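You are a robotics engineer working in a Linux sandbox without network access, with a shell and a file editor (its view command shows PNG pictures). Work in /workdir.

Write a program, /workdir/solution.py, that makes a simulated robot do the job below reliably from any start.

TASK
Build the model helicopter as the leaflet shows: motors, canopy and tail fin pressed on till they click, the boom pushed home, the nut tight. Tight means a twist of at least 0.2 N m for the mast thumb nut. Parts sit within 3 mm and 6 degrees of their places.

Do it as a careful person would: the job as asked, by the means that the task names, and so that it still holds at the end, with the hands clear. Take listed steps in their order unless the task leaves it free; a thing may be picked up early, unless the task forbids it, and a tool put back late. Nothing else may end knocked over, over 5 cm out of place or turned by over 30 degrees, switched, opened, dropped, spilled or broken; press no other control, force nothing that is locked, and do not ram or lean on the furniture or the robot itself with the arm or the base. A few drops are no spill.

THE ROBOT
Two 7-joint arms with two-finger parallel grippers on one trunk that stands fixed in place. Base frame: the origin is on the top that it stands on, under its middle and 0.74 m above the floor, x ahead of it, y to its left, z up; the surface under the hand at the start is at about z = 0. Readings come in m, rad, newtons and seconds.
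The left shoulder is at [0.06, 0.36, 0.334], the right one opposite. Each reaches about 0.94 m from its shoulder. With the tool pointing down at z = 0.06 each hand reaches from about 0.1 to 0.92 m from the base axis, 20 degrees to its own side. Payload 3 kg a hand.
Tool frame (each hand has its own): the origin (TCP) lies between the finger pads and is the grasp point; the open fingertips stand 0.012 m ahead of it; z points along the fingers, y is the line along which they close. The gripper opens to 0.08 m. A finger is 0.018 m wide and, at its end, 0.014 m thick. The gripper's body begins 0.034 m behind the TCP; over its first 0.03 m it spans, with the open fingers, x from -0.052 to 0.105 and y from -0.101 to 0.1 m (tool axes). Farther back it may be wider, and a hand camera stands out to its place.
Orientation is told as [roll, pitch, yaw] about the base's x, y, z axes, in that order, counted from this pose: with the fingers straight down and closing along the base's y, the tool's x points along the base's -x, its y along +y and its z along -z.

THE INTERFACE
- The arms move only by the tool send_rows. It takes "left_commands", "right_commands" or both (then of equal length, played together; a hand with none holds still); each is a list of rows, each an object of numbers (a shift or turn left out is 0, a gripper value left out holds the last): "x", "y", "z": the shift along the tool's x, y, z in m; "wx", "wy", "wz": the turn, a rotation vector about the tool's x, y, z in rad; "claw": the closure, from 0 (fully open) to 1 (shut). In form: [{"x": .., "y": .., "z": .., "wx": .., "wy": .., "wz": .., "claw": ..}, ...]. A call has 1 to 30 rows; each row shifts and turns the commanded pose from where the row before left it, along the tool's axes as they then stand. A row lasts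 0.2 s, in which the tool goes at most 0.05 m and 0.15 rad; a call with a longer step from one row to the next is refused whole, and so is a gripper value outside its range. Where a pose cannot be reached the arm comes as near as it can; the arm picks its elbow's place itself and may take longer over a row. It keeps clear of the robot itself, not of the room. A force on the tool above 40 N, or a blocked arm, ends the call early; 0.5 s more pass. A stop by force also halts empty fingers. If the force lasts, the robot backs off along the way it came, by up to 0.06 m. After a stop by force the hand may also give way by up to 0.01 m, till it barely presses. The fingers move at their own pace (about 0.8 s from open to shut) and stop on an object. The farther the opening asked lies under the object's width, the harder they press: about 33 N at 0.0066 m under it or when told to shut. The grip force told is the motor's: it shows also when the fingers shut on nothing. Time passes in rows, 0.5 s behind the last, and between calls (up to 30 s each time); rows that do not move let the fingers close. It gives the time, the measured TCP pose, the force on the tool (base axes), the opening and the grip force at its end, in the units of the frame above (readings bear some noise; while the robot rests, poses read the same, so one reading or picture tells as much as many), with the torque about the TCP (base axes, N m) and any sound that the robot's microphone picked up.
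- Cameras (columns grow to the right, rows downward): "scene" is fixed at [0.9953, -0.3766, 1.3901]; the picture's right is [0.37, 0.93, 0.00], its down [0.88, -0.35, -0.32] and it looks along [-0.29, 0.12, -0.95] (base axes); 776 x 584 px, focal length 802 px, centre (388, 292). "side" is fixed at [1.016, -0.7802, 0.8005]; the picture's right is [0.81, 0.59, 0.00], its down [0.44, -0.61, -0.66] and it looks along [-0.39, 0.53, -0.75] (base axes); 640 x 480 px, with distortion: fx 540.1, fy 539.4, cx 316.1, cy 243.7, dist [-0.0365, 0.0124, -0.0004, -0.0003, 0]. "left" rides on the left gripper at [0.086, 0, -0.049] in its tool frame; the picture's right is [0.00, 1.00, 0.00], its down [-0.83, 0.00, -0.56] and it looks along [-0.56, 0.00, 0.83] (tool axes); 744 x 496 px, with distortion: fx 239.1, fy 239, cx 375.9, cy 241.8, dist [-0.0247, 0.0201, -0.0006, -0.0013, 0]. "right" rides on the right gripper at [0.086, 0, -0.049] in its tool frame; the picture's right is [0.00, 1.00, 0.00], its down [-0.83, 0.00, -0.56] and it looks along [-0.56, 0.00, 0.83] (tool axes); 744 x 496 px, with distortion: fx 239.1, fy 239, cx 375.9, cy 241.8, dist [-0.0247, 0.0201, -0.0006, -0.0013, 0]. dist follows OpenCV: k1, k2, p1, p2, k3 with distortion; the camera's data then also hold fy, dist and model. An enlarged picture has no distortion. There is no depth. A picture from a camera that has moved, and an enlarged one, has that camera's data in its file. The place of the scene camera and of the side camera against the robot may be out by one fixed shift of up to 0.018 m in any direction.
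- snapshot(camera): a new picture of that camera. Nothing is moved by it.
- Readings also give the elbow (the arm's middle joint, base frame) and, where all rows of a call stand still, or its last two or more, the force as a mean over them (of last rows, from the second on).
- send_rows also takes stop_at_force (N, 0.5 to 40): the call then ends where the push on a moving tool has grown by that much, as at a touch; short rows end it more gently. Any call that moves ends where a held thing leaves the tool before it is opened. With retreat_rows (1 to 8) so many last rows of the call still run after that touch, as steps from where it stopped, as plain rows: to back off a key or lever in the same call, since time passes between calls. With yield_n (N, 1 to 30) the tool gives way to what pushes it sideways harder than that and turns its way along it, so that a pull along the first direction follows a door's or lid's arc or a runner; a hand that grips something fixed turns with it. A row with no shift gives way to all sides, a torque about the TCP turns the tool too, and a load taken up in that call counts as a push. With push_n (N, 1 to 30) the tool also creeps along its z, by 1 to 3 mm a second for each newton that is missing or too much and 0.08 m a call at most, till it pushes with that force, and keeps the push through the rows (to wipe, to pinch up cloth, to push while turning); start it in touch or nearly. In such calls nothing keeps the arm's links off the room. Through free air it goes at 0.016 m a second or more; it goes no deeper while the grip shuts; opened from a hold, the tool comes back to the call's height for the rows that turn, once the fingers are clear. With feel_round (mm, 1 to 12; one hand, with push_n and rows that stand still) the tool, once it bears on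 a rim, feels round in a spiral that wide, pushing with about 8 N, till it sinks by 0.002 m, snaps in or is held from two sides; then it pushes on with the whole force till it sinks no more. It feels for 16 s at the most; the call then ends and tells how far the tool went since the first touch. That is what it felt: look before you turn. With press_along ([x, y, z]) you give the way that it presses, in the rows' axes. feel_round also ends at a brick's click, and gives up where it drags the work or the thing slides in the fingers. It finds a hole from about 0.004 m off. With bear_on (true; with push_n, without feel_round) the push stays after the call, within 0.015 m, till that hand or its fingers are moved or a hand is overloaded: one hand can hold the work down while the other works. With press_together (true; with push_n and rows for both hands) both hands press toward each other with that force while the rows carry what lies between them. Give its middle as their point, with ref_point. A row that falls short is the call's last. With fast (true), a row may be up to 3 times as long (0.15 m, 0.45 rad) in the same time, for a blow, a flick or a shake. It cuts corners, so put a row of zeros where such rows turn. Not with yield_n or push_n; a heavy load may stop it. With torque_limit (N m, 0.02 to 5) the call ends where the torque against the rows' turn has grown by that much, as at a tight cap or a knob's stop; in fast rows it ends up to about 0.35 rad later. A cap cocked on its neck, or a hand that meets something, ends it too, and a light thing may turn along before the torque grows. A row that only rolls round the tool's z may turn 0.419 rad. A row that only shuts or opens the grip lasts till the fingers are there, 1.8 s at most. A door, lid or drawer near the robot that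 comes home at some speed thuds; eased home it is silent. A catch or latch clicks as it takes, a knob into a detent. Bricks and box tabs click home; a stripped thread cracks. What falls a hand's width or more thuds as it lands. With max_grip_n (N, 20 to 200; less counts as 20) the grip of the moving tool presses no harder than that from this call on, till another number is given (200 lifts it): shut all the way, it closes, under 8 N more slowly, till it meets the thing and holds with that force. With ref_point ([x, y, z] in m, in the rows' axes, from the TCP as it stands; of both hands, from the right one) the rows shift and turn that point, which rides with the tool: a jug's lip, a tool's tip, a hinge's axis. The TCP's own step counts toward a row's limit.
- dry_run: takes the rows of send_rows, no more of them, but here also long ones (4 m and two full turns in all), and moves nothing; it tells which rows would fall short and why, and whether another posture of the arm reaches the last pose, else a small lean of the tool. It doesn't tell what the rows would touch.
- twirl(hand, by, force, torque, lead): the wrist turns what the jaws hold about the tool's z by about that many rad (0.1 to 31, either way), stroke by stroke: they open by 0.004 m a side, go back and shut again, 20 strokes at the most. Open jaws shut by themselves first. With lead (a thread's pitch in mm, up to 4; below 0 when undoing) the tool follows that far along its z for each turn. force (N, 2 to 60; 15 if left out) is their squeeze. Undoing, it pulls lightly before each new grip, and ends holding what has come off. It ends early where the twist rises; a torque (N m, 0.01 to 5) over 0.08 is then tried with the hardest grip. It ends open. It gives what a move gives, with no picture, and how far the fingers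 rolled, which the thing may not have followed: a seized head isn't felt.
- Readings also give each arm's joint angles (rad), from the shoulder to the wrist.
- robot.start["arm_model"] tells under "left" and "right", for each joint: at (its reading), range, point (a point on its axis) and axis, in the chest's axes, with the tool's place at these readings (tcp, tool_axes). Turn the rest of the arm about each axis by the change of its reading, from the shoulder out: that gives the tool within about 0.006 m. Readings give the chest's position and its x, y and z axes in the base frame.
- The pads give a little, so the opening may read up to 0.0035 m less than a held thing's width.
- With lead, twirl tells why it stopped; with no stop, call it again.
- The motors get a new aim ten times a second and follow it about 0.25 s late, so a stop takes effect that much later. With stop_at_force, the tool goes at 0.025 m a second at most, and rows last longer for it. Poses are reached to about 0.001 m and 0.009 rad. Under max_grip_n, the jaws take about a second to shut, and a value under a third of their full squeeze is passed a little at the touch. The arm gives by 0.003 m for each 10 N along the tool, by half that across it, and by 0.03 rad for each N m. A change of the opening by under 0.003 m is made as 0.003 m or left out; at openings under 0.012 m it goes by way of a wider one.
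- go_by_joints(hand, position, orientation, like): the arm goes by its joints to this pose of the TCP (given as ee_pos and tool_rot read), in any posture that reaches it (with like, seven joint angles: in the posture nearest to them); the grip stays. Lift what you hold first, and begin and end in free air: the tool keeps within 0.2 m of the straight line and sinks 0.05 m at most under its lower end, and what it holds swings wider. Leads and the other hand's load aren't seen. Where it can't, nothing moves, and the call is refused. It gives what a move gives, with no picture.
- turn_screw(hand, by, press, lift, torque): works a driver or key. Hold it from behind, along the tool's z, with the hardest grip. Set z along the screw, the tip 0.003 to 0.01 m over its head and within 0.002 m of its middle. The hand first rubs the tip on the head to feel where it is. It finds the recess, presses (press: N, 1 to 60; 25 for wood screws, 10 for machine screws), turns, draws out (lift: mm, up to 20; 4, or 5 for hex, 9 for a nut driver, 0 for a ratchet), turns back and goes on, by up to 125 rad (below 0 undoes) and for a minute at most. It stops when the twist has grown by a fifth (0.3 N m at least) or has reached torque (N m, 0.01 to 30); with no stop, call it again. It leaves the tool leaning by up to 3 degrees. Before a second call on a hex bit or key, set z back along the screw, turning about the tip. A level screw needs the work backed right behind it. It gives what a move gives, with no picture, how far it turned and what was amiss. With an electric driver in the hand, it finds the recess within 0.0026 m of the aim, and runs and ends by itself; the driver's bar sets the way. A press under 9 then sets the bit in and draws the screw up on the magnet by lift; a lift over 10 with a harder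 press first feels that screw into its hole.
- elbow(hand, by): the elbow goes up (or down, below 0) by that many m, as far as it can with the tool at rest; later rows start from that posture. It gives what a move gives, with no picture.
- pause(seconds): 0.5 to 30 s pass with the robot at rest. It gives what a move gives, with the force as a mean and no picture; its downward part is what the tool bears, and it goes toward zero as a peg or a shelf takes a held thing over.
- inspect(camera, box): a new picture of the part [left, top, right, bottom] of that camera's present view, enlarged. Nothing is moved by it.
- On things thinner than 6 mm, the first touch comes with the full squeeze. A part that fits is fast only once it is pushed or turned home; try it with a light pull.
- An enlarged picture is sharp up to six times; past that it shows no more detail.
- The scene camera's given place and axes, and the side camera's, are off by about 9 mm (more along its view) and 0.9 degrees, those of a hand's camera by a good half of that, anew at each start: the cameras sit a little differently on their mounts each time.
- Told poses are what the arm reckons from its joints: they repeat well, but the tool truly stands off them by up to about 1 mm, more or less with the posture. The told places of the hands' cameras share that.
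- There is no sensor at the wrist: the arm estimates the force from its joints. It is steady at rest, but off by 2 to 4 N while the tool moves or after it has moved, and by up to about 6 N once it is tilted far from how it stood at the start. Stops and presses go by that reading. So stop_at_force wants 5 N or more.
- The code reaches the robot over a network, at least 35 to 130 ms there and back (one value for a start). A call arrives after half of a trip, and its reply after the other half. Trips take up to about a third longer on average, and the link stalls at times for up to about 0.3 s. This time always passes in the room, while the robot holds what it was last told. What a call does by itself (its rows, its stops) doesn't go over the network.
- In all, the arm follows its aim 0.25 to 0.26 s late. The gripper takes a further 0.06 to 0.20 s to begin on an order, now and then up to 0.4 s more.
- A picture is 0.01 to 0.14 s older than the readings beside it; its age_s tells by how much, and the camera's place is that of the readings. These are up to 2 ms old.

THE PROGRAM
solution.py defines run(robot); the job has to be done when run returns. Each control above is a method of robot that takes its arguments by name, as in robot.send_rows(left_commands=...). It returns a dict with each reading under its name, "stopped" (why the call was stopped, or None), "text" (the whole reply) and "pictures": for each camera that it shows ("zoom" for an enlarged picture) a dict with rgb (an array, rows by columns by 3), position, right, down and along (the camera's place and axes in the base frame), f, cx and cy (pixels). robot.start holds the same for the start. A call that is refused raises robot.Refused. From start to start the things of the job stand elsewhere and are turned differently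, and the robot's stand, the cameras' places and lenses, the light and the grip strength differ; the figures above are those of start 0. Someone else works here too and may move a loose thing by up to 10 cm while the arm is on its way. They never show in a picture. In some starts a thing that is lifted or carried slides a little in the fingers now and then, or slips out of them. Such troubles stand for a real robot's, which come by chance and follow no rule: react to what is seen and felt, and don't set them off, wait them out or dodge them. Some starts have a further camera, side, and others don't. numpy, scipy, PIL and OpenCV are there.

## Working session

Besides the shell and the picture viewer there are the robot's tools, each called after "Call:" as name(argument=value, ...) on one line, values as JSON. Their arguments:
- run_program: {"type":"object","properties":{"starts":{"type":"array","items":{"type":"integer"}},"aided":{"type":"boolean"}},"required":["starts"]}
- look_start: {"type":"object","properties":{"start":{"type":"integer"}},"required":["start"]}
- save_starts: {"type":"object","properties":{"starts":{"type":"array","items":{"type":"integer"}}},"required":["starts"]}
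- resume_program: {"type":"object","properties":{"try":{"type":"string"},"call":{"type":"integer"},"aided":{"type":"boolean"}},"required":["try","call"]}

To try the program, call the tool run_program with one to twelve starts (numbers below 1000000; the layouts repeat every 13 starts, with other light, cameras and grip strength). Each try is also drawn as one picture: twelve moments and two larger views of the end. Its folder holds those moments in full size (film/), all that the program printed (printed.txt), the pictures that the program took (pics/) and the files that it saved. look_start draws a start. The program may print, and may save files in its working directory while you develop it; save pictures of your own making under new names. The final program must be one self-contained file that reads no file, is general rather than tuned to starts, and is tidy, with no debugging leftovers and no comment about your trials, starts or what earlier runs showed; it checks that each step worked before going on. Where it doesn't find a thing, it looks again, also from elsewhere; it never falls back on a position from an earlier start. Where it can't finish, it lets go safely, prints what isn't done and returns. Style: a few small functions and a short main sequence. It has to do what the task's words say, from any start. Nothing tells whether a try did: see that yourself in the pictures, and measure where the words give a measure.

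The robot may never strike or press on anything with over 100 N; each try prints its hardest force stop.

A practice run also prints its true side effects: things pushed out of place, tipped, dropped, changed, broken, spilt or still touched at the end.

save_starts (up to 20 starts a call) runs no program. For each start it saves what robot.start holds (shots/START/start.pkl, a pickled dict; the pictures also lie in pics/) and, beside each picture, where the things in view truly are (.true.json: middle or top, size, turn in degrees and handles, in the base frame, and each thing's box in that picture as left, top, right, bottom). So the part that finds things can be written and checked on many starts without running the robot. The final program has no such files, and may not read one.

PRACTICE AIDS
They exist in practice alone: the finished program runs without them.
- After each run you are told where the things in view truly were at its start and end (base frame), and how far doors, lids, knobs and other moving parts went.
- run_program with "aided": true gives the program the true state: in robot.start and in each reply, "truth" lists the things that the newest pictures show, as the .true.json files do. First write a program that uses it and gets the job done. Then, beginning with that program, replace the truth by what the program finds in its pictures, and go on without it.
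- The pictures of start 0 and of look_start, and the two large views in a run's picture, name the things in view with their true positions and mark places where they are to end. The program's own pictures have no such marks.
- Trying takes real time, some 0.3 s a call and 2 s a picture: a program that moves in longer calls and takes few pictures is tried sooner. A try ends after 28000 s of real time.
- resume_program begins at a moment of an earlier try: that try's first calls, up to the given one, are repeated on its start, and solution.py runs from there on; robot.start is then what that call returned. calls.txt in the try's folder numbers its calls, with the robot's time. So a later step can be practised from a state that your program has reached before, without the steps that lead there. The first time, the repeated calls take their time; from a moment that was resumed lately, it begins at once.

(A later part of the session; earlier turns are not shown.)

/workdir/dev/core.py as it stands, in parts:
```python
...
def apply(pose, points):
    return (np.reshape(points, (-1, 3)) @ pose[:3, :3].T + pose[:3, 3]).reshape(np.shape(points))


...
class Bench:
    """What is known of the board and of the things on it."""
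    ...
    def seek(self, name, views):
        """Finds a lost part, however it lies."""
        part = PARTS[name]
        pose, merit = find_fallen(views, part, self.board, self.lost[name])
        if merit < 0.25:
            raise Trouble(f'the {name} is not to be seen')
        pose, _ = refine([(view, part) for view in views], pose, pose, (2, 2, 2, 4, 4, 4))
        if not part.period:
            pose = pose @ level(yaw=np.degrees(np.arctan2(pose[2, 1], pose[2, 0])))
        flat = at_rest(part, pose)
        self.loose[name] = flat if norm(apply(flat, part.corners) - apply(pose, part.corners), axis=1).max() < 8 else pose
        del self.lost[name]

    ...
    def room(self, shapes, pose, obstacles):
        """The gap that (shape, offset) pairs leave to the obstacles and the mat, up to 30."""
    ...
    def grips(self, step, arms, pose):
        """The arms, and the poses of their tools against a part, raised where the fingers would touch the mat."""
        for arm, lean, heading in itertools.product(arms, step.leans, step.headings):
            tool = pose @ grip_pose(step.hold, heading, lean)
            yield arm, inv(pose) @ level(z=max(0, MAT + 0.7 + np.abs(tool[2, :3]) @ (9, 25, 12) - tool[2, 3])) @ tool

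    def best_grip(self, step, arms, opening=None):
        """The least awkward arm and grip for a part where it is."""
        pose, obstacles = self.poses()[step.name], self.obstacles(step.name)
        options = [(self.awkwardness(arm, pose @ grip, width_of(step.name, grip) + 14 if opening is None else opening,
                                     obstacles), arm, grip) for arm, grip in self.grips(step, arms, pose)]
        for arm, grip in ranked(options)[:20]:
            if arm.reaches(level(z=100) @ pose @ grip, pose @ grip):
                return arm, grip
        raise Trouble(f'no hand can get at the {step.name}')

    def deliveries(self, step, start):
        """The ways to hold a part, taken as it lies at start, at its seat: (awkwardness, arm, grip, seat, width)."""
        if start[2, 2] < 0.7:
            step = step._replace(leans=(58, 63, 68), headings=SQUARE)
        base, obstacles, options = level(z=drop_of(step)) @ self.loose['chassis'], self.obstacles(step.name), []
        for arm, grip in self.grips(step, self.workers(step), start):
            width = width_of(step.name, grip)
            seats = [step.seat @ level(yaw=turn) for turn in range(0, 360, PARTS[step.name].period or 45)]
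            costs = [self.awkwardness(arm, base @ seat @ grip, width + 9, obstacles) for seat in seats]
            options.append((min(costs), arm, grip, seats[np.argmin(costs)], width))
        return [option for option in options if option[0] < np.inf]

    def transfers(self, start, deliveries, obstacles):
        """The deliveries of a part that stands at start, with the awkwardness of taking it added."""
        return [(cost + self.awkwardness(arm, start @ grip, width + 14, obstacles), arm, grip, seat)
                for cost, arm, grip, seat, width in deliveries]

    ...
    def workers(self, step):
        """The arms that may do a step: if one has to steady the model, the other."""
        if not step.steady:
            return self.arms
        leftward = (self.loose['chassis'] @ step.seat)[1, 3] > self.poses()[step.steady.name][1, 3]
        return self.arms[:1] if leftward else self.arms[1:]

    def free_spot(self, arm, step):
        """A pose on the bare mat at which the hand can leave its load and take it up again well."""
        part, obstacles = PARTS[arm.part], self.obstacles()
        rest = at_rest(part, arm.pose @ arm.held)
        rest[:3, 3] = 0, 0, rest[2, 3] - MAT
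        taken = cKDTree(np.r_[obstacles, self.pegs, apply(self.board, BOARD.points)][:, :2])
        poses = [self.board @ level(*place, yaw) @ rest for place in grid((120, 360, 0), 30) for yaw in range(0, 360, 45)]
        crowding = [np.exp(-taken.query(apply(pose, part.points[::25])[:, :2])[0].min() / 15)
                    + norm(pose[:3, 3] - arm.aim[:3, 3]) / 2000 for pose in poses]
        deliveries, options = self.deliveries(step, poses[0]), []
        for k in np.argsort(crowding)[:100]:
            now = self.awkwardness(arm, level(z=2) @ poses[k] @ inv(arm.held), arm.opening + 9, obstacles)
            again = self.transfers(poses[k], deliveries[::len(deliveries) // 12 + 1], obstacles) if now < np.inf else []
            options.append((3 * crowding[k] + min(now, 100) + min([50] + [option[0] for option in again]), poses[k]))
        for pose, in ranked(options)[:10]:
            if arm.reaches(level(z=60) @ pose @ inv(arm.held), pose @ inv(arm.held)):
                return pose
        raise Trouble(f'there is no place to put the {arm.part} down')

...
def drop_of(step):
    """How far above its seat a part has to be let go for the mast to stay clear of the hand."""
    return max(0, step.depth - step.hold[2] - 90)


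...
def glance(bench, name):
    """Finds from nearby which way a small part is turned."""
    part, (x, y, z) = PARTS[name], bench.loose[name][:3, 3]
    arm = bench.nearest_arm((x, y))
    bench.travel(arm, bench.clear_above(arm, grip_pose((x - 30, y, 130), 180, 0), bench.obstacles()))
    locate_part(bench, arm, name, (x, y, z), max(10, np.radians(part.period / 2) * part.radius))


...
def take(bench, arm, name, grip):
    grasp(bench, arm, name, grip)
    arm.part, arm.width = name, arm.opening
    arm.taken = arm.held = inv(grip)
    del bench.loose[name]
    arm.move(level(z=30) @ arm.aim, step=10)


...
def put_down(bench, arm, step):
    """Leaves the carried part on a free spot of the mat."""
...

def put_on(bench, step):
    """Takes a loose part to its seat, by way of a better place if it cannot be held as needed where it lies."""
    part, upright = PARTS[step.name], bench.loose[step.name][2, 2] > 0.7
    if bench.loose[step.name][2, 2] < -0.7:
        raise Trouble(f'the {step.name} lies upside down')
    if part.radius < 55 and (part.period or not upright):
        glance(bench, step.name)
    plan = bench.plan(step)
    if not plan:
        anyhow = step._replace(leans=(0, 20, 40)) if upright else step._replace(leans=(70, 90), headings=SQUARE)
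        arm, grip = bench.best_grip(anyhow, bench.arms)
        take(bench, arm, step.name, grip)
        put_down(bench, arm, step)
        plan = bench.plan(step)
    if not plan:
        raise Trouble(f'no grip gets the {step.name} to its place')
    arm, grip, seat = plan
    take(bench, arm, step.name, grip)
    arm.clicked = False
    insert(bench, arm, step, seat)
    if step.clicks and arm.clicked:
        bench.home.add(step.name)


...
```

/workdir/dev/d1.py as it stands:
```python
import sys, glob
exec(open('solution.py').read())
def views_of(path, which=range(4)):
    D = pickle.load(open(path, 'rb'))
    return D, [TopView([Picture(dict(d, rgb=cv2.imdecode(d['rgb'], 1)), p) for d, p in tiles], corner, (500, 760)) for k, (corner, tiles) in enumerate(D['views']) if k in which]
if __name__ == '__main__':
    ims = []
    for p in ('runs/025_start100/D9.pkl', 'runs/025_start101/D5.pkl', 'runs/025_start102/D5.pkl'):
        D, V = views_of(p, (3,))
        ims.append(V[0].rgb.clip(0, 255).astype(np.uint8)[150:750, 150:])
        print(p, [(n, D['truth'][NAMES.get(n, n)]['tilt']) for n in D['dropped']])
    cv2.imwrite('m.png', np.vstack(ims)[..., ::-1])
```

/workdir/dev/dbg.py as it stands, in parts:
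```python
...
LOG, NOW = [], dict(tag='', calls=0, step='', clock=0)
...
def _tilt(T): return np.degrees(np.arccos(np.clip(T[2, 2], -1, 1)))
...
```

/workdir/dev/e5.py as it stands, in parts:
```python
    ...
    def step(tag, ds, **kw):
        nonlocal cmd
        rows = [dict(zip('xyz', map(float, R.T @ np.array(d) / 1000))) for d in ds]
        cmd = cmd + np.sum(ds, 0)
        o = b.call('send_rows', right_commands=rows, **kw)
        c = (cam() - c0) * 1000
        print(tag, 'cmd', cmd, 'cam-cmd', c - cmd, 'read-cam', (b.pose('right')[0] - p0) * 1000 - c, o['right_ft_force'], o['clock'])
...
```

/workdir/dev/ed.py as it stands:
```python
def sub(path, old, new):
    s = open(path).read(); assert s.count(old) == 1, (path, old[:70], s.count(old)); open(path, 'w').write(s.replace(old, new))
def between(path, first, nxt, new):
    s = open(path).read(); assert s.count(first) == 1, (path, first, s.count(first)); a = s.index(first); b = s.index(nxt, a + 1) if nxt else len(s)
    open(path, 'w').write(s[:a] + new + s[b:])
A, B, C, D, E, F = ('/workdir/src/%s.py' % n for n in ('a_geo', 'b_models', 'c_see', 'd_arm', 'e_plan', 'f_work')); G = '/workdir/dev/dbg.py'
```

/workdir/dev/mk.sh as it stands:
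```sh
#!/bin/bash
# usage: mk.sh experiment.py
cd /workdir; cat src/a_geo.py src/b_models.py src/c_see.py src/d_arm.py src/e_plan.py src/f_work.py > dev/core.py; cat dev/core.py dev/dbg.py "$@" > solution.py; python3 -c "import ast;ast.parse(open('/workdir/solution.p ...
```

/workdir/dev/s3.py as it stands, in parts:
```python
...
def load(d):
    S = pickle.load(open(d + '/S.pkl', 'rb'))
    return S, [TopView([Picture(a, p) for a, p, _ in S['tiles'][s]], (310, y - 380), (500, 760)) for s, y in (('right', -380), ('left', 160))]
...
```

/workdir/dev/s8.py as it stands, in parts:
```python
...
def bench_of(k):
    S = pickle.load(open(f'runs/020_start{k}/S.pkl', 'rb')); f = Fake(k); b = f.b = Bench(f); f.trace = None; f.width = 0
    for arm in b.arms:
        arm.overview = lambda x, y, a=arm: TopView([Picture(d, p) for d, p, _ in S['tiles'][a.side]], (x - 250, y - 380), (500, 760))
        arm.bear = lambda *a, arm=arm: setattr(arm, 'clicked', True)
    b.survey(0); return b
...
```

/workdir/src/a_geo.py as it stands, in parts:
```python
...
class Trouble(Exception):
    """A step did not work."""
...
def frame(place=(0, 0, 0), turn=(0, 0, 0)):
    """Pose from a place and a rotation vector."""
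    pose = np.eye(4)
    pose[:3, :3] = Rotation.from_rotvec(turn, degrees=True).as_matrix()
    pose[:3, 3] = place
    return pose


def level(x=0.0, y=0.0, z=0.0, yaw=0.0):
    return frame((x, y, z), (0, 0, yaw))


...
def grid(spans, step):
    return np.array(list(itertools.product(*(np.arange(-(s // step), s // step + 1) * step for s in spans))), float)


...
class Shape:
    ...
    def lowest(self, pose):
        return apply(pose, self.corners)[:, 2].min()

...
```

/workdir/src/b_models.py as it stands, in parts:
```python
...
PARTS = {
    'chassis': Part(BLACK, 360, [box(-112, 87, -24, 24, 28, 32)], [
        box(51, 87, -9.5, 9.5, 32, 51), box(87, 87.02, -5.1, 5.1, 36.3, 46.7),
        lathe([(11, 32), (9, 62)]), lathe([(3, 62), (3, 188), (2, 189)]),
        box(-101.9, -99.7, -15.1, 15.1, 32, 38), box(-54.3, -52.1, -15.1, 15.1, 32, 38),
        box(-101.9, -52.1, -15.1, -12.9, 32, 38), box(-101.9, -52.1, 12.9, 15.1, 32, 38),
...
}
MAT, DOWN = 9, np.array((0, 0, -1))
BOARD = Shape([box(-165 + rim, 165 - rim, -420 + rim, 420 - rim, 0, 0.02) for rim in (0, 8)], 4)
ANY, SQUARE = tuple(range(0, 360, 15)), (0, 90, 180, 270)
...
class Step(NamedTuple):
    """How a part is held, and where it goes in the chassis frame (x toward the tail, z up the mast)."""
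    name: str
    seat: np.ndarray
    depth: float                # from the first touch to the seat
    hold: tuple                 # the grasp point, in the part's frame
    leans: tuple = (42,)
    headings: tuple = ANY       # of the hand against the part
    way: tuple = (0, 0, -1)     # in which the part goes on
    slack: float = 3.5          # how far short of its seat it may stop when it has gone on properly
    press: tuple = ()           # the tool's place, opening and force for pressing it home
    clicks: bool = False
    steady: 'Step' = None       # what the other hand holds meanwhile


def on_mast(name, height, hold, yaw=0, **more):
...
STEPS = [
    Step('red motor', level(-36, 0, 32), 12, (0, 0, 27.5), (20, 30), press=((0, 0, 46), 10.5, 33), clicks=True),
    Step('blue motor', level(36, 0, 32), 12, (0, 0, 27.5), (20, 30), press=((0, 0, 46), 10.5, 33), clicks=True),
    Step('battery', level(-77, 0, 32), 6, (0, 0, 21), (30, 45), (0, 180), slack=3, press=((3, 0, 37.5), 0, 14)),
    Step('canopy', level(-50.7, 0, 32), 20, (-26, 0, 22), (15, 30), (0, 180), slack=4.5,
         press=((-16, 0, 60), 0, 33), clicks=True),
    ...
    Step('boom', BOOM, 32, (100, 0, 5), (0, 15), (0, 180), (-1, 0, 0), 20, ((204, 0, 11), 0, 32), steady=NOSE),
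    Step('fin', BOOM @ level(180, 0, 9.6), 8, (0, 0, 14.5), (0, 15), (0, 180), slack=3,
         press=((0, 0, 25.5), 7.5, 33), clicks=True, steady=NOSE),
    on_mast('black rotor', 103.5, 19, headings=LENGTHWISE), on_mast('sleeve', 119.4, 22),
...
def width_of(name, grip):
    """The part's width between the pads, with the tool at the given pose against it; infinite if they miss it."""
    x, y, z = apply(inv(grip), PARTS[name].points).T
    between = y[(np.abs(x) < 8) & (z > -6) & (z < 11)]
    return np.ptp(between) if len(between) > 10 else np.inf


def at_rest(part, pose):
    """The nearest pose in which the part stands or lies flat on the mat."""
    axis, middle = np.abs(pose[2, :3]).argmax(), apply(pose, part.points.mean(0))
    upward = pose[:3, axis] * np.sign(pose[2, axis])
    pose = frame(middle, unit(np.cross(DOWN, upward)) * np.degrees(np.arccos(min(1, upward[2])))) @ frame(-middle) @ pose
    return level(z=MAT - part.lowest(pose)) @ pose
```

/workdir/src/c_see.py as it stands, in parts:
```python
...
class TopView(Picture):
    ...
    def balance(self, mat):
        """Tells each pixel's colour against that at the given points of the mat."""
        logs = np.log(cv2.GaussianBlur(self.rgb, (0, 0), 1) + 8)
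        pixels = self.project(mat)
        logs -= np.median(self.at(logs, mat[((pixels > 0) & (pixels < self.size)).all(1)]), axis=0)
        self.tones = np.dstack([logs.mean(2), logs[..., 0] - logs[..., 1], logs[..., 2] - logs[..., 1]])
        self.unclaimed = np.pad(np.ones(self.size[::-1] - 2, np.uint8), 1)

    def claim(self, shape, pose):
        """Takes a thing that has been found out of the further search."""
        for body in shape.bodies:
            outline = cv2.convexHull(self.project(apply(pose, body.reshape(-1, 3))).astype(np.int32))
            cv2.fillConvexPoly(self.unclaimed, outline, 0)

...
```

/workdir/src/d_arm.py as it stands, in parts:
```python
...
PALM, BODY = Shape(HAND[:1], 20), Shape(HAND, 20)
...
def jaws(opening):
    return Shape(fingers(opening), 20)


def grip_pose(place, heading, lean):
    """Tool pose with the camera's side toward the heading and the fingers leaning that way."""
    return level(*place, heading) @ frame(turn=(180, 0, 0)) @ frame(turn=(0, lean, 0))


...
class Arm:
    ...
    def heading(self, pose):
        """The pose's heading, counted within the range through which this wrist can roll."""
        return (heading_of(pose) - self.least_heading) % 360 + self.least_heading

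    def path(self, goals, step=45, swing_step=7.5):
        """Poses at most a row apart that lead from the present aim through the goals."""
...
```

```bash
cd /workdir && export OMP_NUM_THREADS=1 OPENBLAS_NUM_THREADS=1; python3 - <<'EOF'
exec(open('/workdir/dev/ed.py').read())
sub(F, "        anyhow = step._replace(leans=(0, 20, 40)) if upright else step._replace(leans=(70, 90), headings=SQUARE)\n        arm, grip = bench.best_grip(anyhow, bench.arms)\n",
 "        arm, grip = bench.best_grip(step._replace(leans=(0, 20, 40) if upright else (70, 90), headings=SQUARE), bench.arms)\n")
EOF
dev/mk.sh; (python3 dev/s8.py 0 > /tmp/o0.txt 2>&1 & python3 dev/s8.py 8 > /tmp/o8.txt 2>&1; wait); cat /tmp/o0.txt | cut -c1-200; grep -v "^   [0-9]" /tmp/o8.txt | cut -c1-120; rm -f state_x.pkl
```

```text
survey 30s
== red motor
  plan ('right head 180 lean 20', 'right head 135 lean 20')
   4.0s rows 75 67 67 67 91 127 127 127 133 141 141 141 129 93 84 82 81 80 79 78 77 76 75 74 71 69
== blue motor
  plan ('right head 105 lean 20', 'right head 240 lean 20')
   4.0s rows 85 67 67 67 67 67 67 67 67 67 67 103 139 139 139 139 139 139 139 139 139 139 133 141 141 141 129 93 84 82 81 80 79 78 77 76 75 74 71 69
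== battery
  plan None
  grip battery right head 184 lean 20
  spot [ 503.32 -442.27    9.09] 49.47895174895075
  plan ('right head 49 lean 30', 'right head 90 lean 30')
  grip battery right head 90 lean 35
   3.6s rows 144 55 55 55 55 55 55 55 55 53 50 48 45 43 40 38 35 33 31 28 40 50 60 60 60 60 84 84 84 84 90 92 92 92 80 80 71 70 69 68 67 65 64 63 62
== canopy
  plan ('right head 89 lean 30', 'right head 90 lean 30')
   0.3s rows 77 61 61 73 85 109 109 109 109 105 95 95 95 95 86 85 84 83 82 81 79 78 77 76 73 70 66 63
== white gear
  plan ('right head 135 lean 42', 'right head 135 lean 42')
   2.6s rows 116 59 59 59 59 59 59 59 59 59 59 89 119 119 119 155 167 191 203 203 215 239 239 239 239 239 239 240 242 242 242 242 230 221 220 219 217 216 215 214 213 212 211 207 203 199 195 191 187 18
== grey gear
  plan ('right head 75 lean 42', 'right head 120 lean 42')
   2.8s rows 119 59 71 95 95 95 95 95 119 143 167 167 167 167 167 167 167 191 203 215 239 239 239 239 239 239 240 242 242 242 242 230 221 220 219 217 216 215 214 213 212 211 207 203 199 195 191 187 18
== swash plate
  plan ('right head 106 lean 42', 'right head 105 lean 42')
   1.8s rows 108 55 91 133 175 175 175 187 223 235 235 235 236 238 238 238 226 217 216 214 213 212 211 210 209 208 207 203 199 195 191 187 184 180 176 172 168 164 160 157 153 149 145 141 137 134 130 1
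== boom
  plan ('left head 90 lean 0', 'left head 90 lean 1')
  grip canopy right head 90 lean 42
  grip boom left head 90 lean 1
   0.4s rows 189 56 56 56 68 68 80 80 80 80 80 56 60 86 86 86 50 50 50 50 50 50 50 50 50 50 50 50 50 50 50 50 50 50
== fin
  plan ('left head 89 lean 0', 'left head 90 lean 1')
  grip canopy right head 90 lean 42
   0.4s rows 178 54 54 54 90 90 90 90 90 90 90 98 88 88 100 100 100 88 79 78 76 75 74 73 72 71 70 69
== black rotor
  plan ('right head 60 lean 42', 'right head 150 lean 42')
   1.0s rows 105 58 70 70 70 70 70 70 70 70 70 94 118 118 130 130 154 196 238 238 238 239 241 241 241 229 220 219 218 217 216 215 213 212 211 210 206 202 198 194 190 187 183 179 175 171 167 163 159 15
== sleeve
  plan ('right head 105 lean 42', 'right head 105 lean 42')
   2.4s rows 96 61 85 109 121 153 185 217 217 217 217 217 229 241 241 241 242 244 244 244 232 223 222 221 220 219 218 216 215 214 213 209 205 201 197 193 190 186 182 178 174 170 166 162 158 154 150
== yellow rotor
  plan ('right head 60 lean 42', 'right head 150 lean 42')
   1.0s rows 91 58 70 70 70 70 70 106 142 154 154 154 154 154 196 238 238 238 238 239 241 241 241 229 220 219 218 217 216 215 213 212 211 210 206 203 199 195 192 188 184 181 177 173
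== balance bar
  plan ('right head 135 lean 42', 'right head 135 lean 42')
   1.1s rows 81 59 59 59 83 115 147 179 203 203 203 203 203 203 203 239 239 240 242 242 242 230 221 220 219 218 217 216 214 213 212 211 208 204 201 197 194 190
== nut
  plan ('right head 165 lean 0', 'right head 165 lean 0')
  grip fin left head 90 lean 1
  grip nut right head 180 lean 0
   1.3s rows 208 53 83 113 137 161 161 161 173 209 209 209 209 209 234 224 224 236 236 236 224 215 213 212 211 210 209 208 207 206 205 202 200
survey 36s
== red motor
  plan ('right head 90 lean 20', 'right head 135 lean 20')
== blue motor
  plan ('right head 75 lean 20', 'right head 300 lean 20')
== battery
  plan None
  grip battery right head 183 lean 20
  spot [ 603.86 -200.3     9.1 ] 93.2710791117402
  plan ('right head 93 lean 30', 'right head 90 lean 30')
  grip battery right head 90 lean 35
== canopy
  plan ('right head 89 lean 30', 'right head 90 lean 30')
== white gear
  plan ('left head 240 lean 42', 'left head 240 lean 42')
== grey gear
  plan ('left head 270 lean 42', 'left head 225 lean 42')
== swash plate
  plan ('right head 90 lean 42', 'right head 90 lean 42')
== boom
  plan ('left head 90 lean 0', 'left head 90 lean 1')
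  grip canopy right head 90 lean 42
  grip boom left head 90 lean 1
== fin
  plan ('left head 90 lean 0', 'left head 90 lean 1')
  grip canopy right head 90 lean 42
== black rotor
  plan ('right head 60 lean 42', 'right head 150 lean 42')
== sleeve
  plan ('left head 270 lean 42', 'left head 225 lean 42')
== yellow rotor
  plan ('right head 60 lean 42', 'right head 150 lean 42')
== balance bar
  plan ('right head 120 lean 42', 'right head 120 lean 42')
== nut
  plan ('right head 165 lean 0', 'right head 210 lean 0')
  grip fin left head 90 lean 1
  grip nut right head 180 lean 0
```

```bash
cd /workdir && export OMP_NUM_THREADS=1 OPENBLAS_NUM_THREADS=1; (python3 dev/s8.py 0 12 > /tmp/o0.txt 2>&1 & python3 dev/s8.py 3 12 > /tmp/o8.txt 2>&1; wait); grep -v "^==\|^  " /tmp/o0.txt /tmp/o8.txt| cut -c1-330; rm -f state_x.pkl
```

```text
/tmp/o0.txt:survey 30s
/tmp/o0.txt:red motor ['x:no hand can ge', 'D', 'D', 'D', 'x:no hand can ge', 'x:no hand can ge', 'D', 'x:no hand can ge', 'x:no hand can ge', 'R', 'x:no hand can ge', 'x:no hand can ge']
/tmp/o0.txt:blue motor ['x:no hand can ge', 'R', 'D', 'D', 'R', 'D', 'x:no hand can ge', 'x:no hand can ge', 'R', 'x:no hand can ge', 'x:no hand can ge', 'D']
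/tmp/o0.txt:battery ['x:no grip gets t', 'x:no grip gets t', 'x:no grip gets t', 'x:no hand can ge', 'x:no hand can ge', 'x:no grip gets t', 'x:no grip gets t', 'x:no hand can ge', 'x:no hand can ge', 'x:no grip gets t', 'x:no grip gets t', 'x:no grip gets t']
/tmp/o0.txt:white gear ['R', 'x:no hand can ge', 'D', 'D', 'x:no hand can ge', 'x:no hand can ge', 'x:no hand can ge', 'D', 'D', 'D', 'D', 'D']
/tmp/o0.txt:grey gear ['D', 'x:no hand can ge', 'D', 'x:no hand can ge', 'D', 'x:no hand can ge', 'D', 'D', 'x:no hand can ge', 'D', 'D', 'x:no hand can ge']
/tmp/o0.txt:fin ['x:no grip gets t', 'x:no grip gets t', 'x:no grip gets t', 'x:no grip gets t', 'x:no grip gets t', 'x:no hand can ge', 'x:no grip gets t', 'x:no grip gets t', 'x:no hand can ge', 'x:no hand can ge', 'x:no grip gets t', 'x:no hand can ge']
/tmp/o0.txt:sleeve ['D', 'D', 'R', 'D', 'D', 'D', 'x:no hand can ge', 'D', 'x:no hand can ge', 'D', 'D', 'D']
/tmp/o0.txt:nut ['R', 'x:no hand can ge', 'x:no hand can ge', 'x:no hand can ge', 'x:no hand can ge', 'D', 'x:no hand can ge', 'R', 'R', 'x:no hand can ge', 'x:no hand can ge', 'D']
/tmp/o8.txt:survey 30s
/tmp/o8.txt:red motor ['x:no hand can ge', 'D', 'D', 'D', 'D', 'x:no hand can ge', 'x:no hand can ge', 'D', 'x:no hand can ge', 'x:no hand can ge', 'R', 'x:no hand can ge']
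/tmp/o8.txt:blue motor ['x:no hand can ge', 'x:no hand can ge', 'R', 'D', 'D', 'R', 'D', 'x:no hand can ge', 'x:no hand can ge', 'R', 'x:no hand can ge', 'x:no hand can ge']
/tmp/o8.txt:battery ['x:no grip gets t', 'x:no grip gets t', 'x:no grip gets t', 'x:no grip gets t', 'x:no hand can ge', 'x:no hand can ge', 'x:no grip gets t', 'x:no grip gets t', 'x:no hand can ge', 'x:no hand can ge', 'x:no grip gets t', 'x:no grip gets t']
/tmp/o8.txt:white gear ['D', 'x:no hand can ge', 'R', 'x:no hand can ge', 'D', 'D', 'x:no hand can ge', 'x:no hand can ge', 'x:no hand can ge', 'D', 'D', 'D']
/tmp/o8.txt:grey gear ['D', 'D', 'D', 'R', 'D', 'x:no hand can ge', 'D', 'x:no hand can ge', 'D', 'D', 'x:no hand can ge', 'D']
/tmp/o8.txt:fin ['x:no hand can ge', 'x:no grip gets t', 'x:no grip gets t', 'x:no grip gets t', 'x:no grip gets t', 'x:no grip gets t', 'x:no grip gets t', 'x:no hand can ge', 'x:no grip gets t', 'x:no grip gets t', 'x:no hand can ge', 'x:no grip gets t']
/tmp/o8.txt:sleeve ['x:no hand can ge', 'D', 'D', 'R', 'D', 'D', 'D', 'x:no hand can ge', 'D', 'x:no hand can ge', 'D', 'D']
/tmp/o8.txt:nut ['x:no hand can ge', 'R', 'x:no hand can ge', 'x:no hand can ge', 'x:no hand can ge', 'x:no hand can ge', 'R', 'x:no hand can ge', 'D', 'R', 'x:no hand can ge', 'x:no hand can ge']
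```

```bash
cd /workdir && python3 - <<'EOF'
import pickle, glob, numpy as np
exec(open('/workdir/dev/core.py').read())
NAMES = {'chassis': 'helicopter chassis', 'battery': 'flight battery', 'canopy': 'helicopter canopy', 'white gear': 'white main gear', 'grey gear': 'grey main gear', 'sleeve': 'mast sleeve', 'boom': 'tail boom', 'fin': 'tail fin', 'nut': 'mast thumb nut'}
for f in ('runs/025_start100/D9.pkl', 'runs/025_start101/D5.pkl', 'runs/025_start102/D5.pkl'):
    D = pickle.load(open(f, 'rb')); print(f)
    for n in D['dropped']:
        t = D['truth'][NAMES.get(n, n)]; print('  ', n, t['centre'], t['tilt'], apply(inv(D['state']['board']), 1000*np.array(t['centre'])).round())
EOF
grep -h "DROP" runs/025_start10?/log.txt | sed 's/  */ /g'; grep "TRUTH\|fallen" runs/024_start3/log.txt | tail -3
```

```text
runs/025_start100/D9.pkl
   white gear [0.592, -0.201, 0.016] 180 [46. 16.  7.]
   grey gear [0.557, -0.124, 0.021] 10 [10. 93. 12.]
   swash plate [0.473, -0.26, 0.022] 0 [-72. -44.  13.]
   boom [0.554, -0.005, 0.014] 177 [  6. 212.   5.]
   black rotor [0.62, -0.322, 0.017] 0 [  75. -104.    8.]
   sleeve [0.575, -0.285, 0.016] 90 [ 30. -68.   7.]
   yellow rotor [0.651, -0.313, 0.017] 1 [106. -95.   8.]
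   balance bar [0.496, -0.26, 0.049] 90 [-49. -43.  40.]
   nut [2.392, -0.302, -0.729] 90 [1847.  -67. -738.]
runs/025_start101/D5.pkl
   boom [0.527, -0.08, 0.035] 10 [-13. 140.  26.]
   fin [0.546, 0.043, 0.016] 73 [  6. 263.   7.]
   black rotor [0.61, -0.329, 0.017] 180 [  70. -109.    8.]
   sleeve [0.509, -0.251, 0.126] 0 [-31. -31. 117.]
   yellow rotor [0.631, -0.489, 0.017] 0 [  92. -269.    8.]
   balance bar [0.472, -0.3, 0.04] 159 [-68. -80.  31.]
runs/025_start102/D5.pkl
   red motor [0.598, -0.312, 0.026] 0 [ 44. -78.  17.]
   blue motor [0.603, -0.366, 0.018] 90 [  49. -132.    9.]
   battery [0.471, -0.312, 0.021] 90 [-83. -79.  12.]
   canopy [0.648, -0.549, 0.033] 3 [  96. -315.   24.]
   white gear [0.413, -0.215, 0.016] 180 [-142.   18.    7.]
   grey gear [0.538, -0.18, 0.067] 0 [-17.  54.  58.]
 224 280s DROP white gear [ 514.31 -246.72 262.12]
 241 301s DROP grey gear [ 525.33 -166.06 262.72]
 254 318s DROP swash plate [ 549.62 -237. 258.51]
 299 364s DROP boom [590.34 -4.15 240.12]
 322 397s DROP black rotor [ 514.32 -246.71 262.02]
 366 442s DROP sleeve [ 514.33 -246.7 265.2 ]
 382 462s DROP yellow rotor [ 516.65 -271.51 261.78]
 395 480s DROP balance bar [ 514.34 -246.69 261.94]
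 438 524s DROP nut [ 514.35 -246.69 255.98]
 301 406s DROP boom [510.76 -94.96 140.24]
 314 423s DROP fin [532.52 8.36 240.48]
 329 449s DROP black rotor [ 511.96 -277.6 262.92]
 376 497s DROP sleeve [ 509.62 -250.05 265.92]
 393 518s DROP yellow rotor [ 519.62 -349.37 262.86]
 409 538s DROP balance bar [ 509.65 -250.06 263.62]
 45 72s DROP red motor [ 585.41 -319.08 140.18]
 61 94s DROP blue motor [ 556.96 -241.45 240.42]
 78 113s DROP battery [ 525.31 -340.55 139.88]
 121 150s DROP canopy [ 557.81 -359.25 239.76]
 134 170s DROP white gear [ 520.47 -223.39 263.28]
 147 188s DROP grey gear [ 537.17 -174.44 263.04]
  72  104s   TRUTH ([0.56, -0.236, 0.059], 134.0, 0, [0.041, 0.076]) ([0.56, -0.211, 0.104], 90.0, 0, [0.009, 0.198])
```

View /workdir/runs/024_start3/film.png

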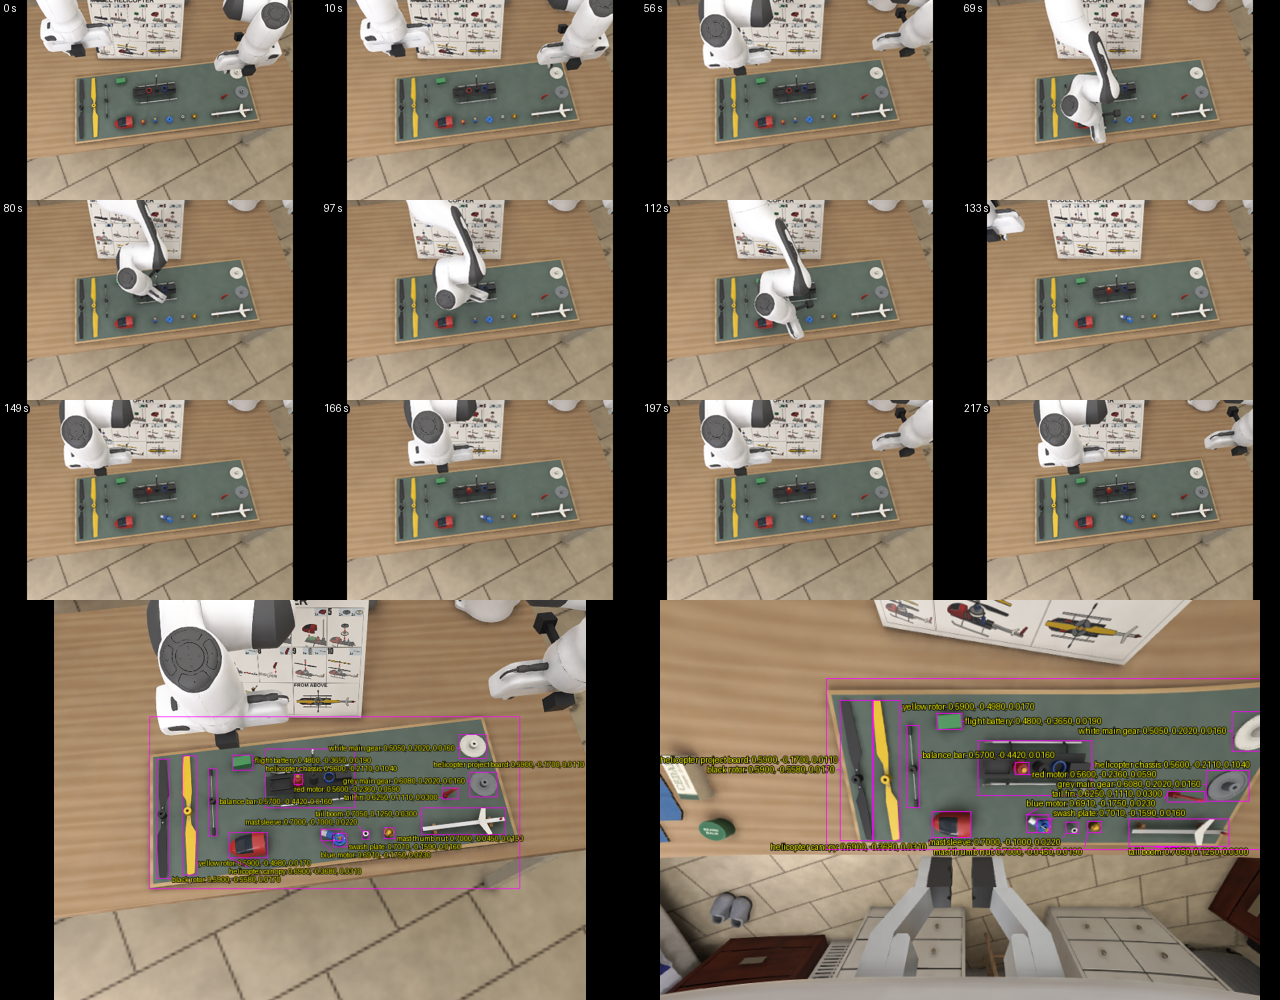

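```bash
cd /workdir && export OMP_NUM_THREADS=1 OPENBLAS_NUM_THREADS=1; python3 - <<'EOF'
exec(open('/workdir/dev/ed.py').read())
sub(B, "    steady: 'Step' = None       # what the other hand holds meanwhile\n", "    steady: 'Step' = None       # what the other hand holds meanwhile\n    tip: tuple = (0, 0, 0)      # turns the axes of leans and headings against the part's\n")
sub(B, "(0, 15), (0, 180), slack=3,\n", "(0, 15), (0, 180), slack=4.5,\n")
sub(B, "    return np.ptp(between) if len(between) > 10 else np.inf", "    return np.ptp(between) if len(between) > 10 and abs(between.min() + between.max()) < 6 else np.inf")
sub(B, "MAT, DOWN = 9, np.array((0, 0, -1))", "MAT, SPARE, DOWN = 9, 10, np.array((0, 0, -1))      # the mat's height; by how much open jaws exceed a part")
sub(E, "tool = pose @ grip_pose(step.hold, heading, lean)", "tool = pose @ frame(step.hold, step.tip) @ grip_pose((0, 0, 0), heading, lean)")
sub(E, """        if start[2, 2] < 0.7:
            step = step._replace(leans=(58, 63, 68), headings=SQUARE)
        base, obstacles, options = level(z=drop_of(step)) @ self.loose['chassis'], self.obstacles(step.name), []
""", """        base, obstacles, options = level(z=drop_of(step)) @ self.loose['chassis'], self.obstacles(step.name), []
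        if start[2, 2] < 0.7:
            step = step._replace(hold=step.hold + 5 * DOWN, leans=(53, 58, 63, 68), headings=SQUARE)
            base = level(z=5) @ base
""")
s = open(E).read().replace("width_of(step.name, grip) + 14", "width_of(step.name, grip) + SPARE").replace("width + 14", "width + SPARE").replace("width + 9", "width + SPARE").replace("arm.opening + 9", "arm.opening + SPARE"); open(E, 'w').write(s)
s = open(F).read().replace("width + 14", "width + SPARE").replace("arm.opening + 9", "arm.opening + SPARE"); open(F, 'w').write(s)
between(E, "        pose, _ = refine([(view, part) for view in views], pose, pose, (2, 2, 2, 4, 4, 4))", "        del self.lost[name]", """        edges = [(view, part) for view in views]
        pose, share = refine(edges, pose, pose, (2, 2, 2, 4, 4, 4))
        if not part.period:
            pose = pose @ level(yaw=np.degrees(np.arctan2(pose[2, 1], pose[2, 0])))
        flat = at_rest(part, pose)
        up = np.abs(flat[2, :3])
        flat, flat_share = refine(edges, flat, flat, (*(3 - 2.98 * up), *(0.01 + 4 * up)))
        self.loose[name] = flat if flat_share > 0.85 * share else pose
""")
between(F, "def put_on(", "    if not plan:\n        raise", '''def shift(bench, step):
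    """Takes a part from above, however it lies, to a place where it can be held as needed."""
    up = at_rest(PARTS[step.name], bench.loose[step.name])[2, :3].round()
    hold = step.hold + (9 * DOWN + 8 * up) * (1 - up[2])
    arm, grip = bench.best_grip(step._replace(hold=hold, leans=(0, 20, 40), headings=SQUARE, tip=90 * np.cross(up, DOWN)),
                                bench.arms)
    take(bench, arm, step.name, grip)
    put_down(bench, arm, step)


def put_on(bench, step):
    """Takes a loose part to its seat."""
    part, upright = PARTS[step.name], bench.loose[step.name][2, 2]
    if upright < -0.7:
        raise Trouble(f'the {step.name} lies upside down')
    if part.radius < 55 and (part.period or upright < 0.98):
        glance(bench, step.name)
    plan = bench.plan(step)
    if not plan:
        shift(bench, step)
        plan = bench.plan(step)
''')
EOF
dev/mk.sh; cat > dev/d3.py <<'EOF'
import sys
argv = sys.argv[1:]
exec(open('dev/d1.py').read().split("if __name__")[0])
say = lambda *a: None
SETS = {'100/D2': ['grey gear', 'swash plate'], '100/D5': ['black rotor'], '100/D8': ['yellow rotor', 'sleeve', 'balance bar'],
        '101/D2': ['boom', 'fin'], '101/D5': ['yellow rotor', 'sleeve'], '102/D2': ['red motor', 'blue motor', 'battery'], '102/D5': ['canopy', 'grey gear']}
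items = []
import os
_ref = refine; SH = []
def refine(*a): o = _ref(*a); SH.append(o); return o
for arg in argv or SETS:
    key, _, only = arg.partition(':')
    D, V = views_of(f'runs/025_start{key}.pkl'); st = D['state']
    known = {**st['loose'], **{n: st['loose']['chassis'] @ s for n, s in st['fitted'].items()}}
    for n in D['dropped']:
        f = f'/tmp/known_{key[:3]}_{n}.npy'
        if os.path.exists(f): known[n] = np.load(f)
    for v in V: v.balance(apply(st['board'], grid((150, 400, 0), 10)))
    for name in SETS[key]:
        if only and only not in name: continue
        for v in V:
            v.unclaimed = np.pad(np.ones(v.size[::-1] - 2, np.uint8), 1)
            for n, T in known.items():
                if n != name: v.claim(PARTS[n], T)
        t = time.time(); part = PARTS[name]; tr = D['truth'][NAMES.get(name, name)]
        b = Bench.__new__(Bench); b.board = st['board']; b.loose = {}; b.lost = {name: level(*(1000 * np.array(tr['centre']) + (50, 50, 60)))}
        try: b.seek(name, V)
        except Trouble: print(key, name, 'not found'); continue
        pose = b.loose[name]; mid = (part.corners.min(0) + part.corners.max(0)) / 2; c = apply(pose, mid)
        print(key, name.ljust(13), '%.0fs' % (time.time() - t), 'err', (c - 1000 * np.array(tr['centre'])).round(), 'tilt %.1f (free %.1f low %.1f) true' % (_tilt(pose), _tilt(SH[-2][0]), part.lowest(SH[-2][0])), tr['tilt'], 'z', tr['centre'][2], 'shares %.2f %.2f' % (SH[-2][1], SH[-1][1]), flush=True)
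EOF
ls /tmp/known_* | wc -l; (python3 dev/d3.py > /tmp/o1.txt 2>&1 & python3 dev/s8.py 0 12 > /tmp/o0.txt 2>&1; wait); cat /tmp/o1.txt; grep -v "^==\|^  " /tmp/o0.txt | cut -c1-330; rm -f state_x.pkl
```

```text
3
100/D2 grey gear     12s err [-1. -0. -0.] tilt 178.1 (free 178.1 low 8.5) true 180 z 0.016 shares 0.46 0.39
100/D2 swash plate   10s err [-1. -2. -1.] tilt 0.7 (free 0.7 low 14.3) true 0 z 0.022 shares 0.81 0.63
100/D5 black rotor   16s err [-0. -0.  0.] tilt 0.0 (free 6.0 low 10.7) true 0 z 0.017 shares 0.66 0.70
100/D8 yellow rotor  16s err [ 0. -1. -1.] tilt 0.0 (free 2.4 low 4.3) true 5 z 0.018 shares 0.58 0.58
100/D8 sleeve        8s err [-4.  9. 13.] tilt 114.6 (free 114.6 low 17.6) true 90 z 0.016 shares 0.69 0.49
100/D8 balance bar   8s err [126. -63. -28.] tilt 25.0 (free 25.0 low 3.7) true 90 z 0.049 shares 0.39 0.30
101/D2 boom          16s err [-0.  1.  1.] tilt 10.3 (free 10.3 low 10.1) true 10 z 0.035 shares 0.69 0.53
101/D2 fin           12s err [0. 1. 2.] tilt 75.5 (free 75.5 low 10.3) true 73 z 0.016 shares 0.72 0.48
101/D5 yellow rotor  15s err [-0.  0.  0.] tilt 0.0 (free 1.1 low 5.7) true 0 z 0.017 shares 0.62 0.59
101/D5 sleeve        8s err [ 30. 248. -51.] tilt 95.8 (free 95.8 low 66.8) true 0 z 0.126 shares 0.62 0.35
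102/D2 red motor     9s err [-0.  1.  1.] tilt 0.0 (free 11.9 low 9.5) true 0 z 0.026 shares 0.71 0.77
102/D2 blue motor    9s err [-1.  0. -0.] tilt 90.0 (free 91.6 low 9.0) true 90 z 0.018 shares 0.83 0.81
102/D2 battery       8s err [-1.  1. -0.] tilt 90.0 (free 89.1 low 9.3) true 90 z 0.021 shares 1.00 0.99
102/D5 canopy        9s err [-3.  2.  2.] tilt 6.5 (free 6.5 low 9.2) true 3 z 0.033 shares 0.80 0.55
102/D5 grey gear     11s err [-1.  1. -0.] tilt 4.0 (free 4.0 low 57.6) true 0 z 0.067 shares 0.54 0.25
survey 34s
red motor ['R', 'D', 'D', 'D', 'R', 'x:no hand can ge', 'D', 'x:no hand can ge', 'R', 'D', 'R', 'R']
blue motor ['x:no hand can ge', 'D', 'D', 'D', 'R', 'x:no hand can ge', 'R', 'R', 'R', 'R', 'R', 'D']
battery ['x:no grip gets t', 'x:no grip gets t', 'x:no grip gets t', 'x:no grip gets t', 'x:no grip gets t', 'x:no grip gets t', 'x:no grip gets t', 'x:no grip gets t', 'x:no grip gets t', 'x:no grip gets t', 'x:no grip gets t', 'x:no grip gets t']
white gear ['R', 'R', 'D', 'R', 'x:no hand can ge', 'R', 'x:no hand can ge', 'D', 'D', 'D', 'D', 'D']
grey gear ['D', 'R', 'D', 'x:no hand can ge', 'D', 'x:no hand can ge', 'D', 'D', 'R', 'D', 'D', 'x:no hand can ge']
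fin ['x:no grip gets t', 'x:no grip gets t', 'x:no hand can ge', 'x:no grip gets t', 'x:no grip gets t', 'x:no hand can ge', 'x:no grip gets t', 'x:no grip gets t', 'x:no hand can ge', 'x:no hand can ge', 'x:no grip gets t', 'x:no hand can ge']
sleeve ['D', 'D', 'x:no grip gets t', 'D', 'x:no grip gets t', 'D', 'x:no grip gets t', 'D', 'x:no grip gets t', 'D', 'D', 'D']
nut ['R', 'x:no hand can ge', 'x:no hand can ge', 'x:no hand can ge', 'x:no hand can ge', 'D', 'x:no hand can ge', 'D', 'R', 'x:no hand can ge', 'x:no grip gets t', 'D']
```

```bash
cd /workdir && export OMP_NUM_THREADS=1 OPENBLAS_NUM_THREADS=1; sed -i "s|        print(key, name.ljust(13), '%.0fs'|        if norm(c - 1000 * np.array(tr['centre'])) < 9 and key + name != '100/D2grey gear': np.save(f'/tmp/known_{key[:3]}_{name}.npy', pose)\n        print(key, name.ljust(13), '%.0fs'|; s|'100/D2': \['grey gear', 'swash plate'\], '100/D5': \['black rotor'\]|'100/D2': ['white gear', 'swash plate'], '100/D5': ['boom', 'grey gear', 'black rotor']|; s|\['boom', 'fin'\]|['boom', 'fin', 'black rotor']|" dev/d3.py
cat > /tmp/t.py <<'EOF'
import sys; sys.argv = ['x', '0']
src = open('dev/s8.py').read().split("if __name__")[0]; exec(src)
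say = lambda *a: None; NOW['calls'] = 'x'
b = bench_of('0')
for st in STEPS:
    if st.name in ('fin', 'sleeve', 'nut'):
        p = PARTS[st.name]
        T = at_rest(p, b.board @ level(60, 150, 0, 0) @ frame(turn=(90, 0, 0) if p.period else (0, -90, 0)))
        s2 = st._replace(hold=st.hold + 5 * DOWN, leans=(53, 58, 63, 68), headings=SQUARE); obs = b.obstacles(st.name)
        print(st.name, 'deliveries', [(round(c, 1), a.side[0], round(a.heading(b.loose['chassis'] @ s @ g))) for c, a, g, s, w in b.deliveries(st, T)])
        for arm, g in b.grips(s2, b.workers(st)[:1], T):
            w = width_of(st.name, g); seat = level(z=5) @ b.loose['chassis'] @ st.seat @ g
            if (T @ g)[2, 2] < -.3: print('   w %.1f' % w, 'pick lean %.0f' % np.degrees(np.arccos(-(T @ g)[2, 2])), 'z %.1f' % (T @ g)[2, 3], 'pick body %.1f tips %.1f' % tuple(b.room([(s, np.eye(4))], T @ g, obs[:1]) for s in (BODY, jaws(30))), 'seat body %.1f tips %.1f' % tuple(b.room([(s, np.eye(4))], seat, obs) for s in (BODY, jaws(30))), 'head', round(arm.heading(seat)))
    b.fitted[st.name] = st.seat; del b.loose[st.name]
EOF
(python3 dev/d3.py > /tmp/o1.txt 2>&1 & python3 /tmp/t.py; wait); cat /tmp/o1.txt
```

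```text
fin deliveries [(np.float64(3.2), 'l', 180), (np.float64(4.2), 'l', 180), (np.float64(5.4), 'l', 180)]
   w 16.6 pick lean 37 z 24.7 pick body 0.2 tips 2.6 seat body -69.2 tips 2.0 head 0
   w 16.6 pick lean 32 z 24.6 pick body 9.3 tips 2.4 seat body -79.7 tips 1.9 head 0
   w 16.6 pick lean 27 z 24.5 pick body 18.4 tips 2.2 seat body -86.0 tips 2.6 head 0
   w 16.9 pick lean 22 z 24.2 pick body 27.3 tips 2.0 seat body -84.3 tips 3.4 head 0
sleeve deliveries [(np.float64(8.3), 'l', 225), (np.float64(5.9), 'l', 225), (np.float64(7.7), 'l', 225), (np.float64(5.9), 'l', 225), (np.float64(7.3), 'l', 225), (np.float64(6.0), 'l', 225), (np.float64(7.2), 'l', 225), (np.float64(6.3), 'l', 225), (np.float64(2.8), 'r', 135), (np.float64(0.6), 'r', 135), (np.float64(2.2), 'r', 135), (np.float64(0.5), 'r', 135), (np.float64(1.7), 'r', 135), (np.float64(0.4), 'r', 135), (np.float64(1.3), 'r', 135), (np.float64(0.4), 'r', 135)]
   w 13.0 pick lean 37 z 24.7 pick body 0.2 tips 2.6 seat body 14.9 tips 9.2 head 270
   w 13.0 pick lean 32 z 24.6 pick body 9.3 tips 2.4 seat body 11.1 tips 9.0 head 270
   w 13.0 pick lean 27 z 24.5 pick body 18.4 tips 2.2 seat body 6.4 tips 9.0 head 270
   w 13.0 pick lean 22 z 24.2 pick body 27.3 tips 2.0 seat body 2.8 tips 9.4 head 270
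nut deliveries [(np.float64(0.4), 'r', 135), (np.float64(0.4), 'r', 135), (np.float64(0.5), 'r', 135), (np.float64(0.5), 'r', 135), (np.float64(0.7), 'r', 135), (np.float64(0.6), 'r', 135), (np.float64(1.1), 'r', 135), (np.float64(0.8), 'r', 135)]
   w 22.0 pick lean 37 z 24.7 pick body 0.2 tips 2.6 seat body 20.4 tips 7.0 head 270
   w 22.0 pick lean 32 z 24.6 pick body 9.3 tips 2.4 seat body 16.5 tips 7.0 head 270
   w 22.0 pick lean 27 z 24.5 pick body 18.4 tips 2.2 seat body 12.2 tips 7.0 head 270
   w 22.0 pick lean 22 z 24.2 pick body 27.3 tips 2.0 seat body 7.9 tips 7.0 head 270
100/D2 white gear    12s err [-1. -2. -1.] tilt 156.3 (free 156.3 low 8.2) true 155 z 0.019 shares 0.40 0.24
100/D2 swash plate   11s err [-1. -2. -1.] tilt 0.7 (free 0.7 low 14.3) true 0 z 0.022 shares 0.81 0.63
100/D5 boom          16s err [-1.  0.  4.] tilt 180.0 (free 178.8 low 6.8) true 177 z 0.014 shares 0.77 0.77
100/D5 grey gear     11s err [-0. -1. -1.] tilt 9.2 (free 9.2 low 8.2) true 10 z 0.021 shares 0.60 0.48
100/D5 black rotor   15s err [-0. -0.  0.] tilt 0.0 (free 5.5 low 10.7) true 0 z 0.017 shares 0.64 0.70
100/D8 yellow rotor  15s err [ 0. -1. -1.] tilt 0.0 (free 2.4 low 3.7) true 5 z 0.018 shares 0.58 0.58
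100/D8 sleeve        8s err [36. 82.  1.] tilt 73.4 (free 73.4 low 6.8) true 90 z 0.016 shares 0.55 0.42
100/D8 balance bar   9s err [-1. -2. -0.] tilt 85.0 (free 85.0 low 23.4) true 90 z 0.049 shares 0.66 0.27
101/D2 boom          16s err [-0.  1.  1.] tilt 10.6 (free 10.6 low 9.9) true 10 z 0.035 shares 0.69 0.53
101/D2 fin           12s err [0. 1. 2.] tilt 74.0 (free 74.0 low 11.1) true 73 z 0.016 shares 0.72 0.48
101/D2 black rotor   15s err [ 0. -0. -4.] tilt 173.8 (free 173.8 low 4.4) true 180 z 0.017 shares 0.74 0.58
101/D5 yellow rotor  15s err [-0.  0.  0.] tilt 0.0 (free 2.3 low 0.2) true 0 z 0.017 shares 0.63 0.59
101/D5 sleeve        8s err [-127. -160.  -34.] tilt 69.0 (free 69.0 low 80.9) true 0 z 0.126 shares 0.70 0.31
102/D2 red motor     8s err [-1.  1.  1.] tilt 0.0 (free 12.7 low 9.7) true 0 z 0.026 shares 0.69 0.78
102/D2 blue motor    8s err [-1.  0. -0.] tilt 90.0 (free 91.5 low 9.1) true 90 z 0.018 shares 0.83 0.82
102/D2 battery       7s err [-1.  1. -0.] tilt 90.0 (free 91.0 low 9.0) true 90 z 0.021 shares 0.99 0.99
102/D5 canopy        8s err [-3.  2.  2.] tilt 6.6 (free 6.6 low 9.2) true 3 z 0.033 shares 0.82 0.54
102/D5 grey gear     12s err [-1.  1. -0.] tilt 3.7 (free 3.7 low 57.9) true 0 z 0.067 shares 0.53 0.25
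```

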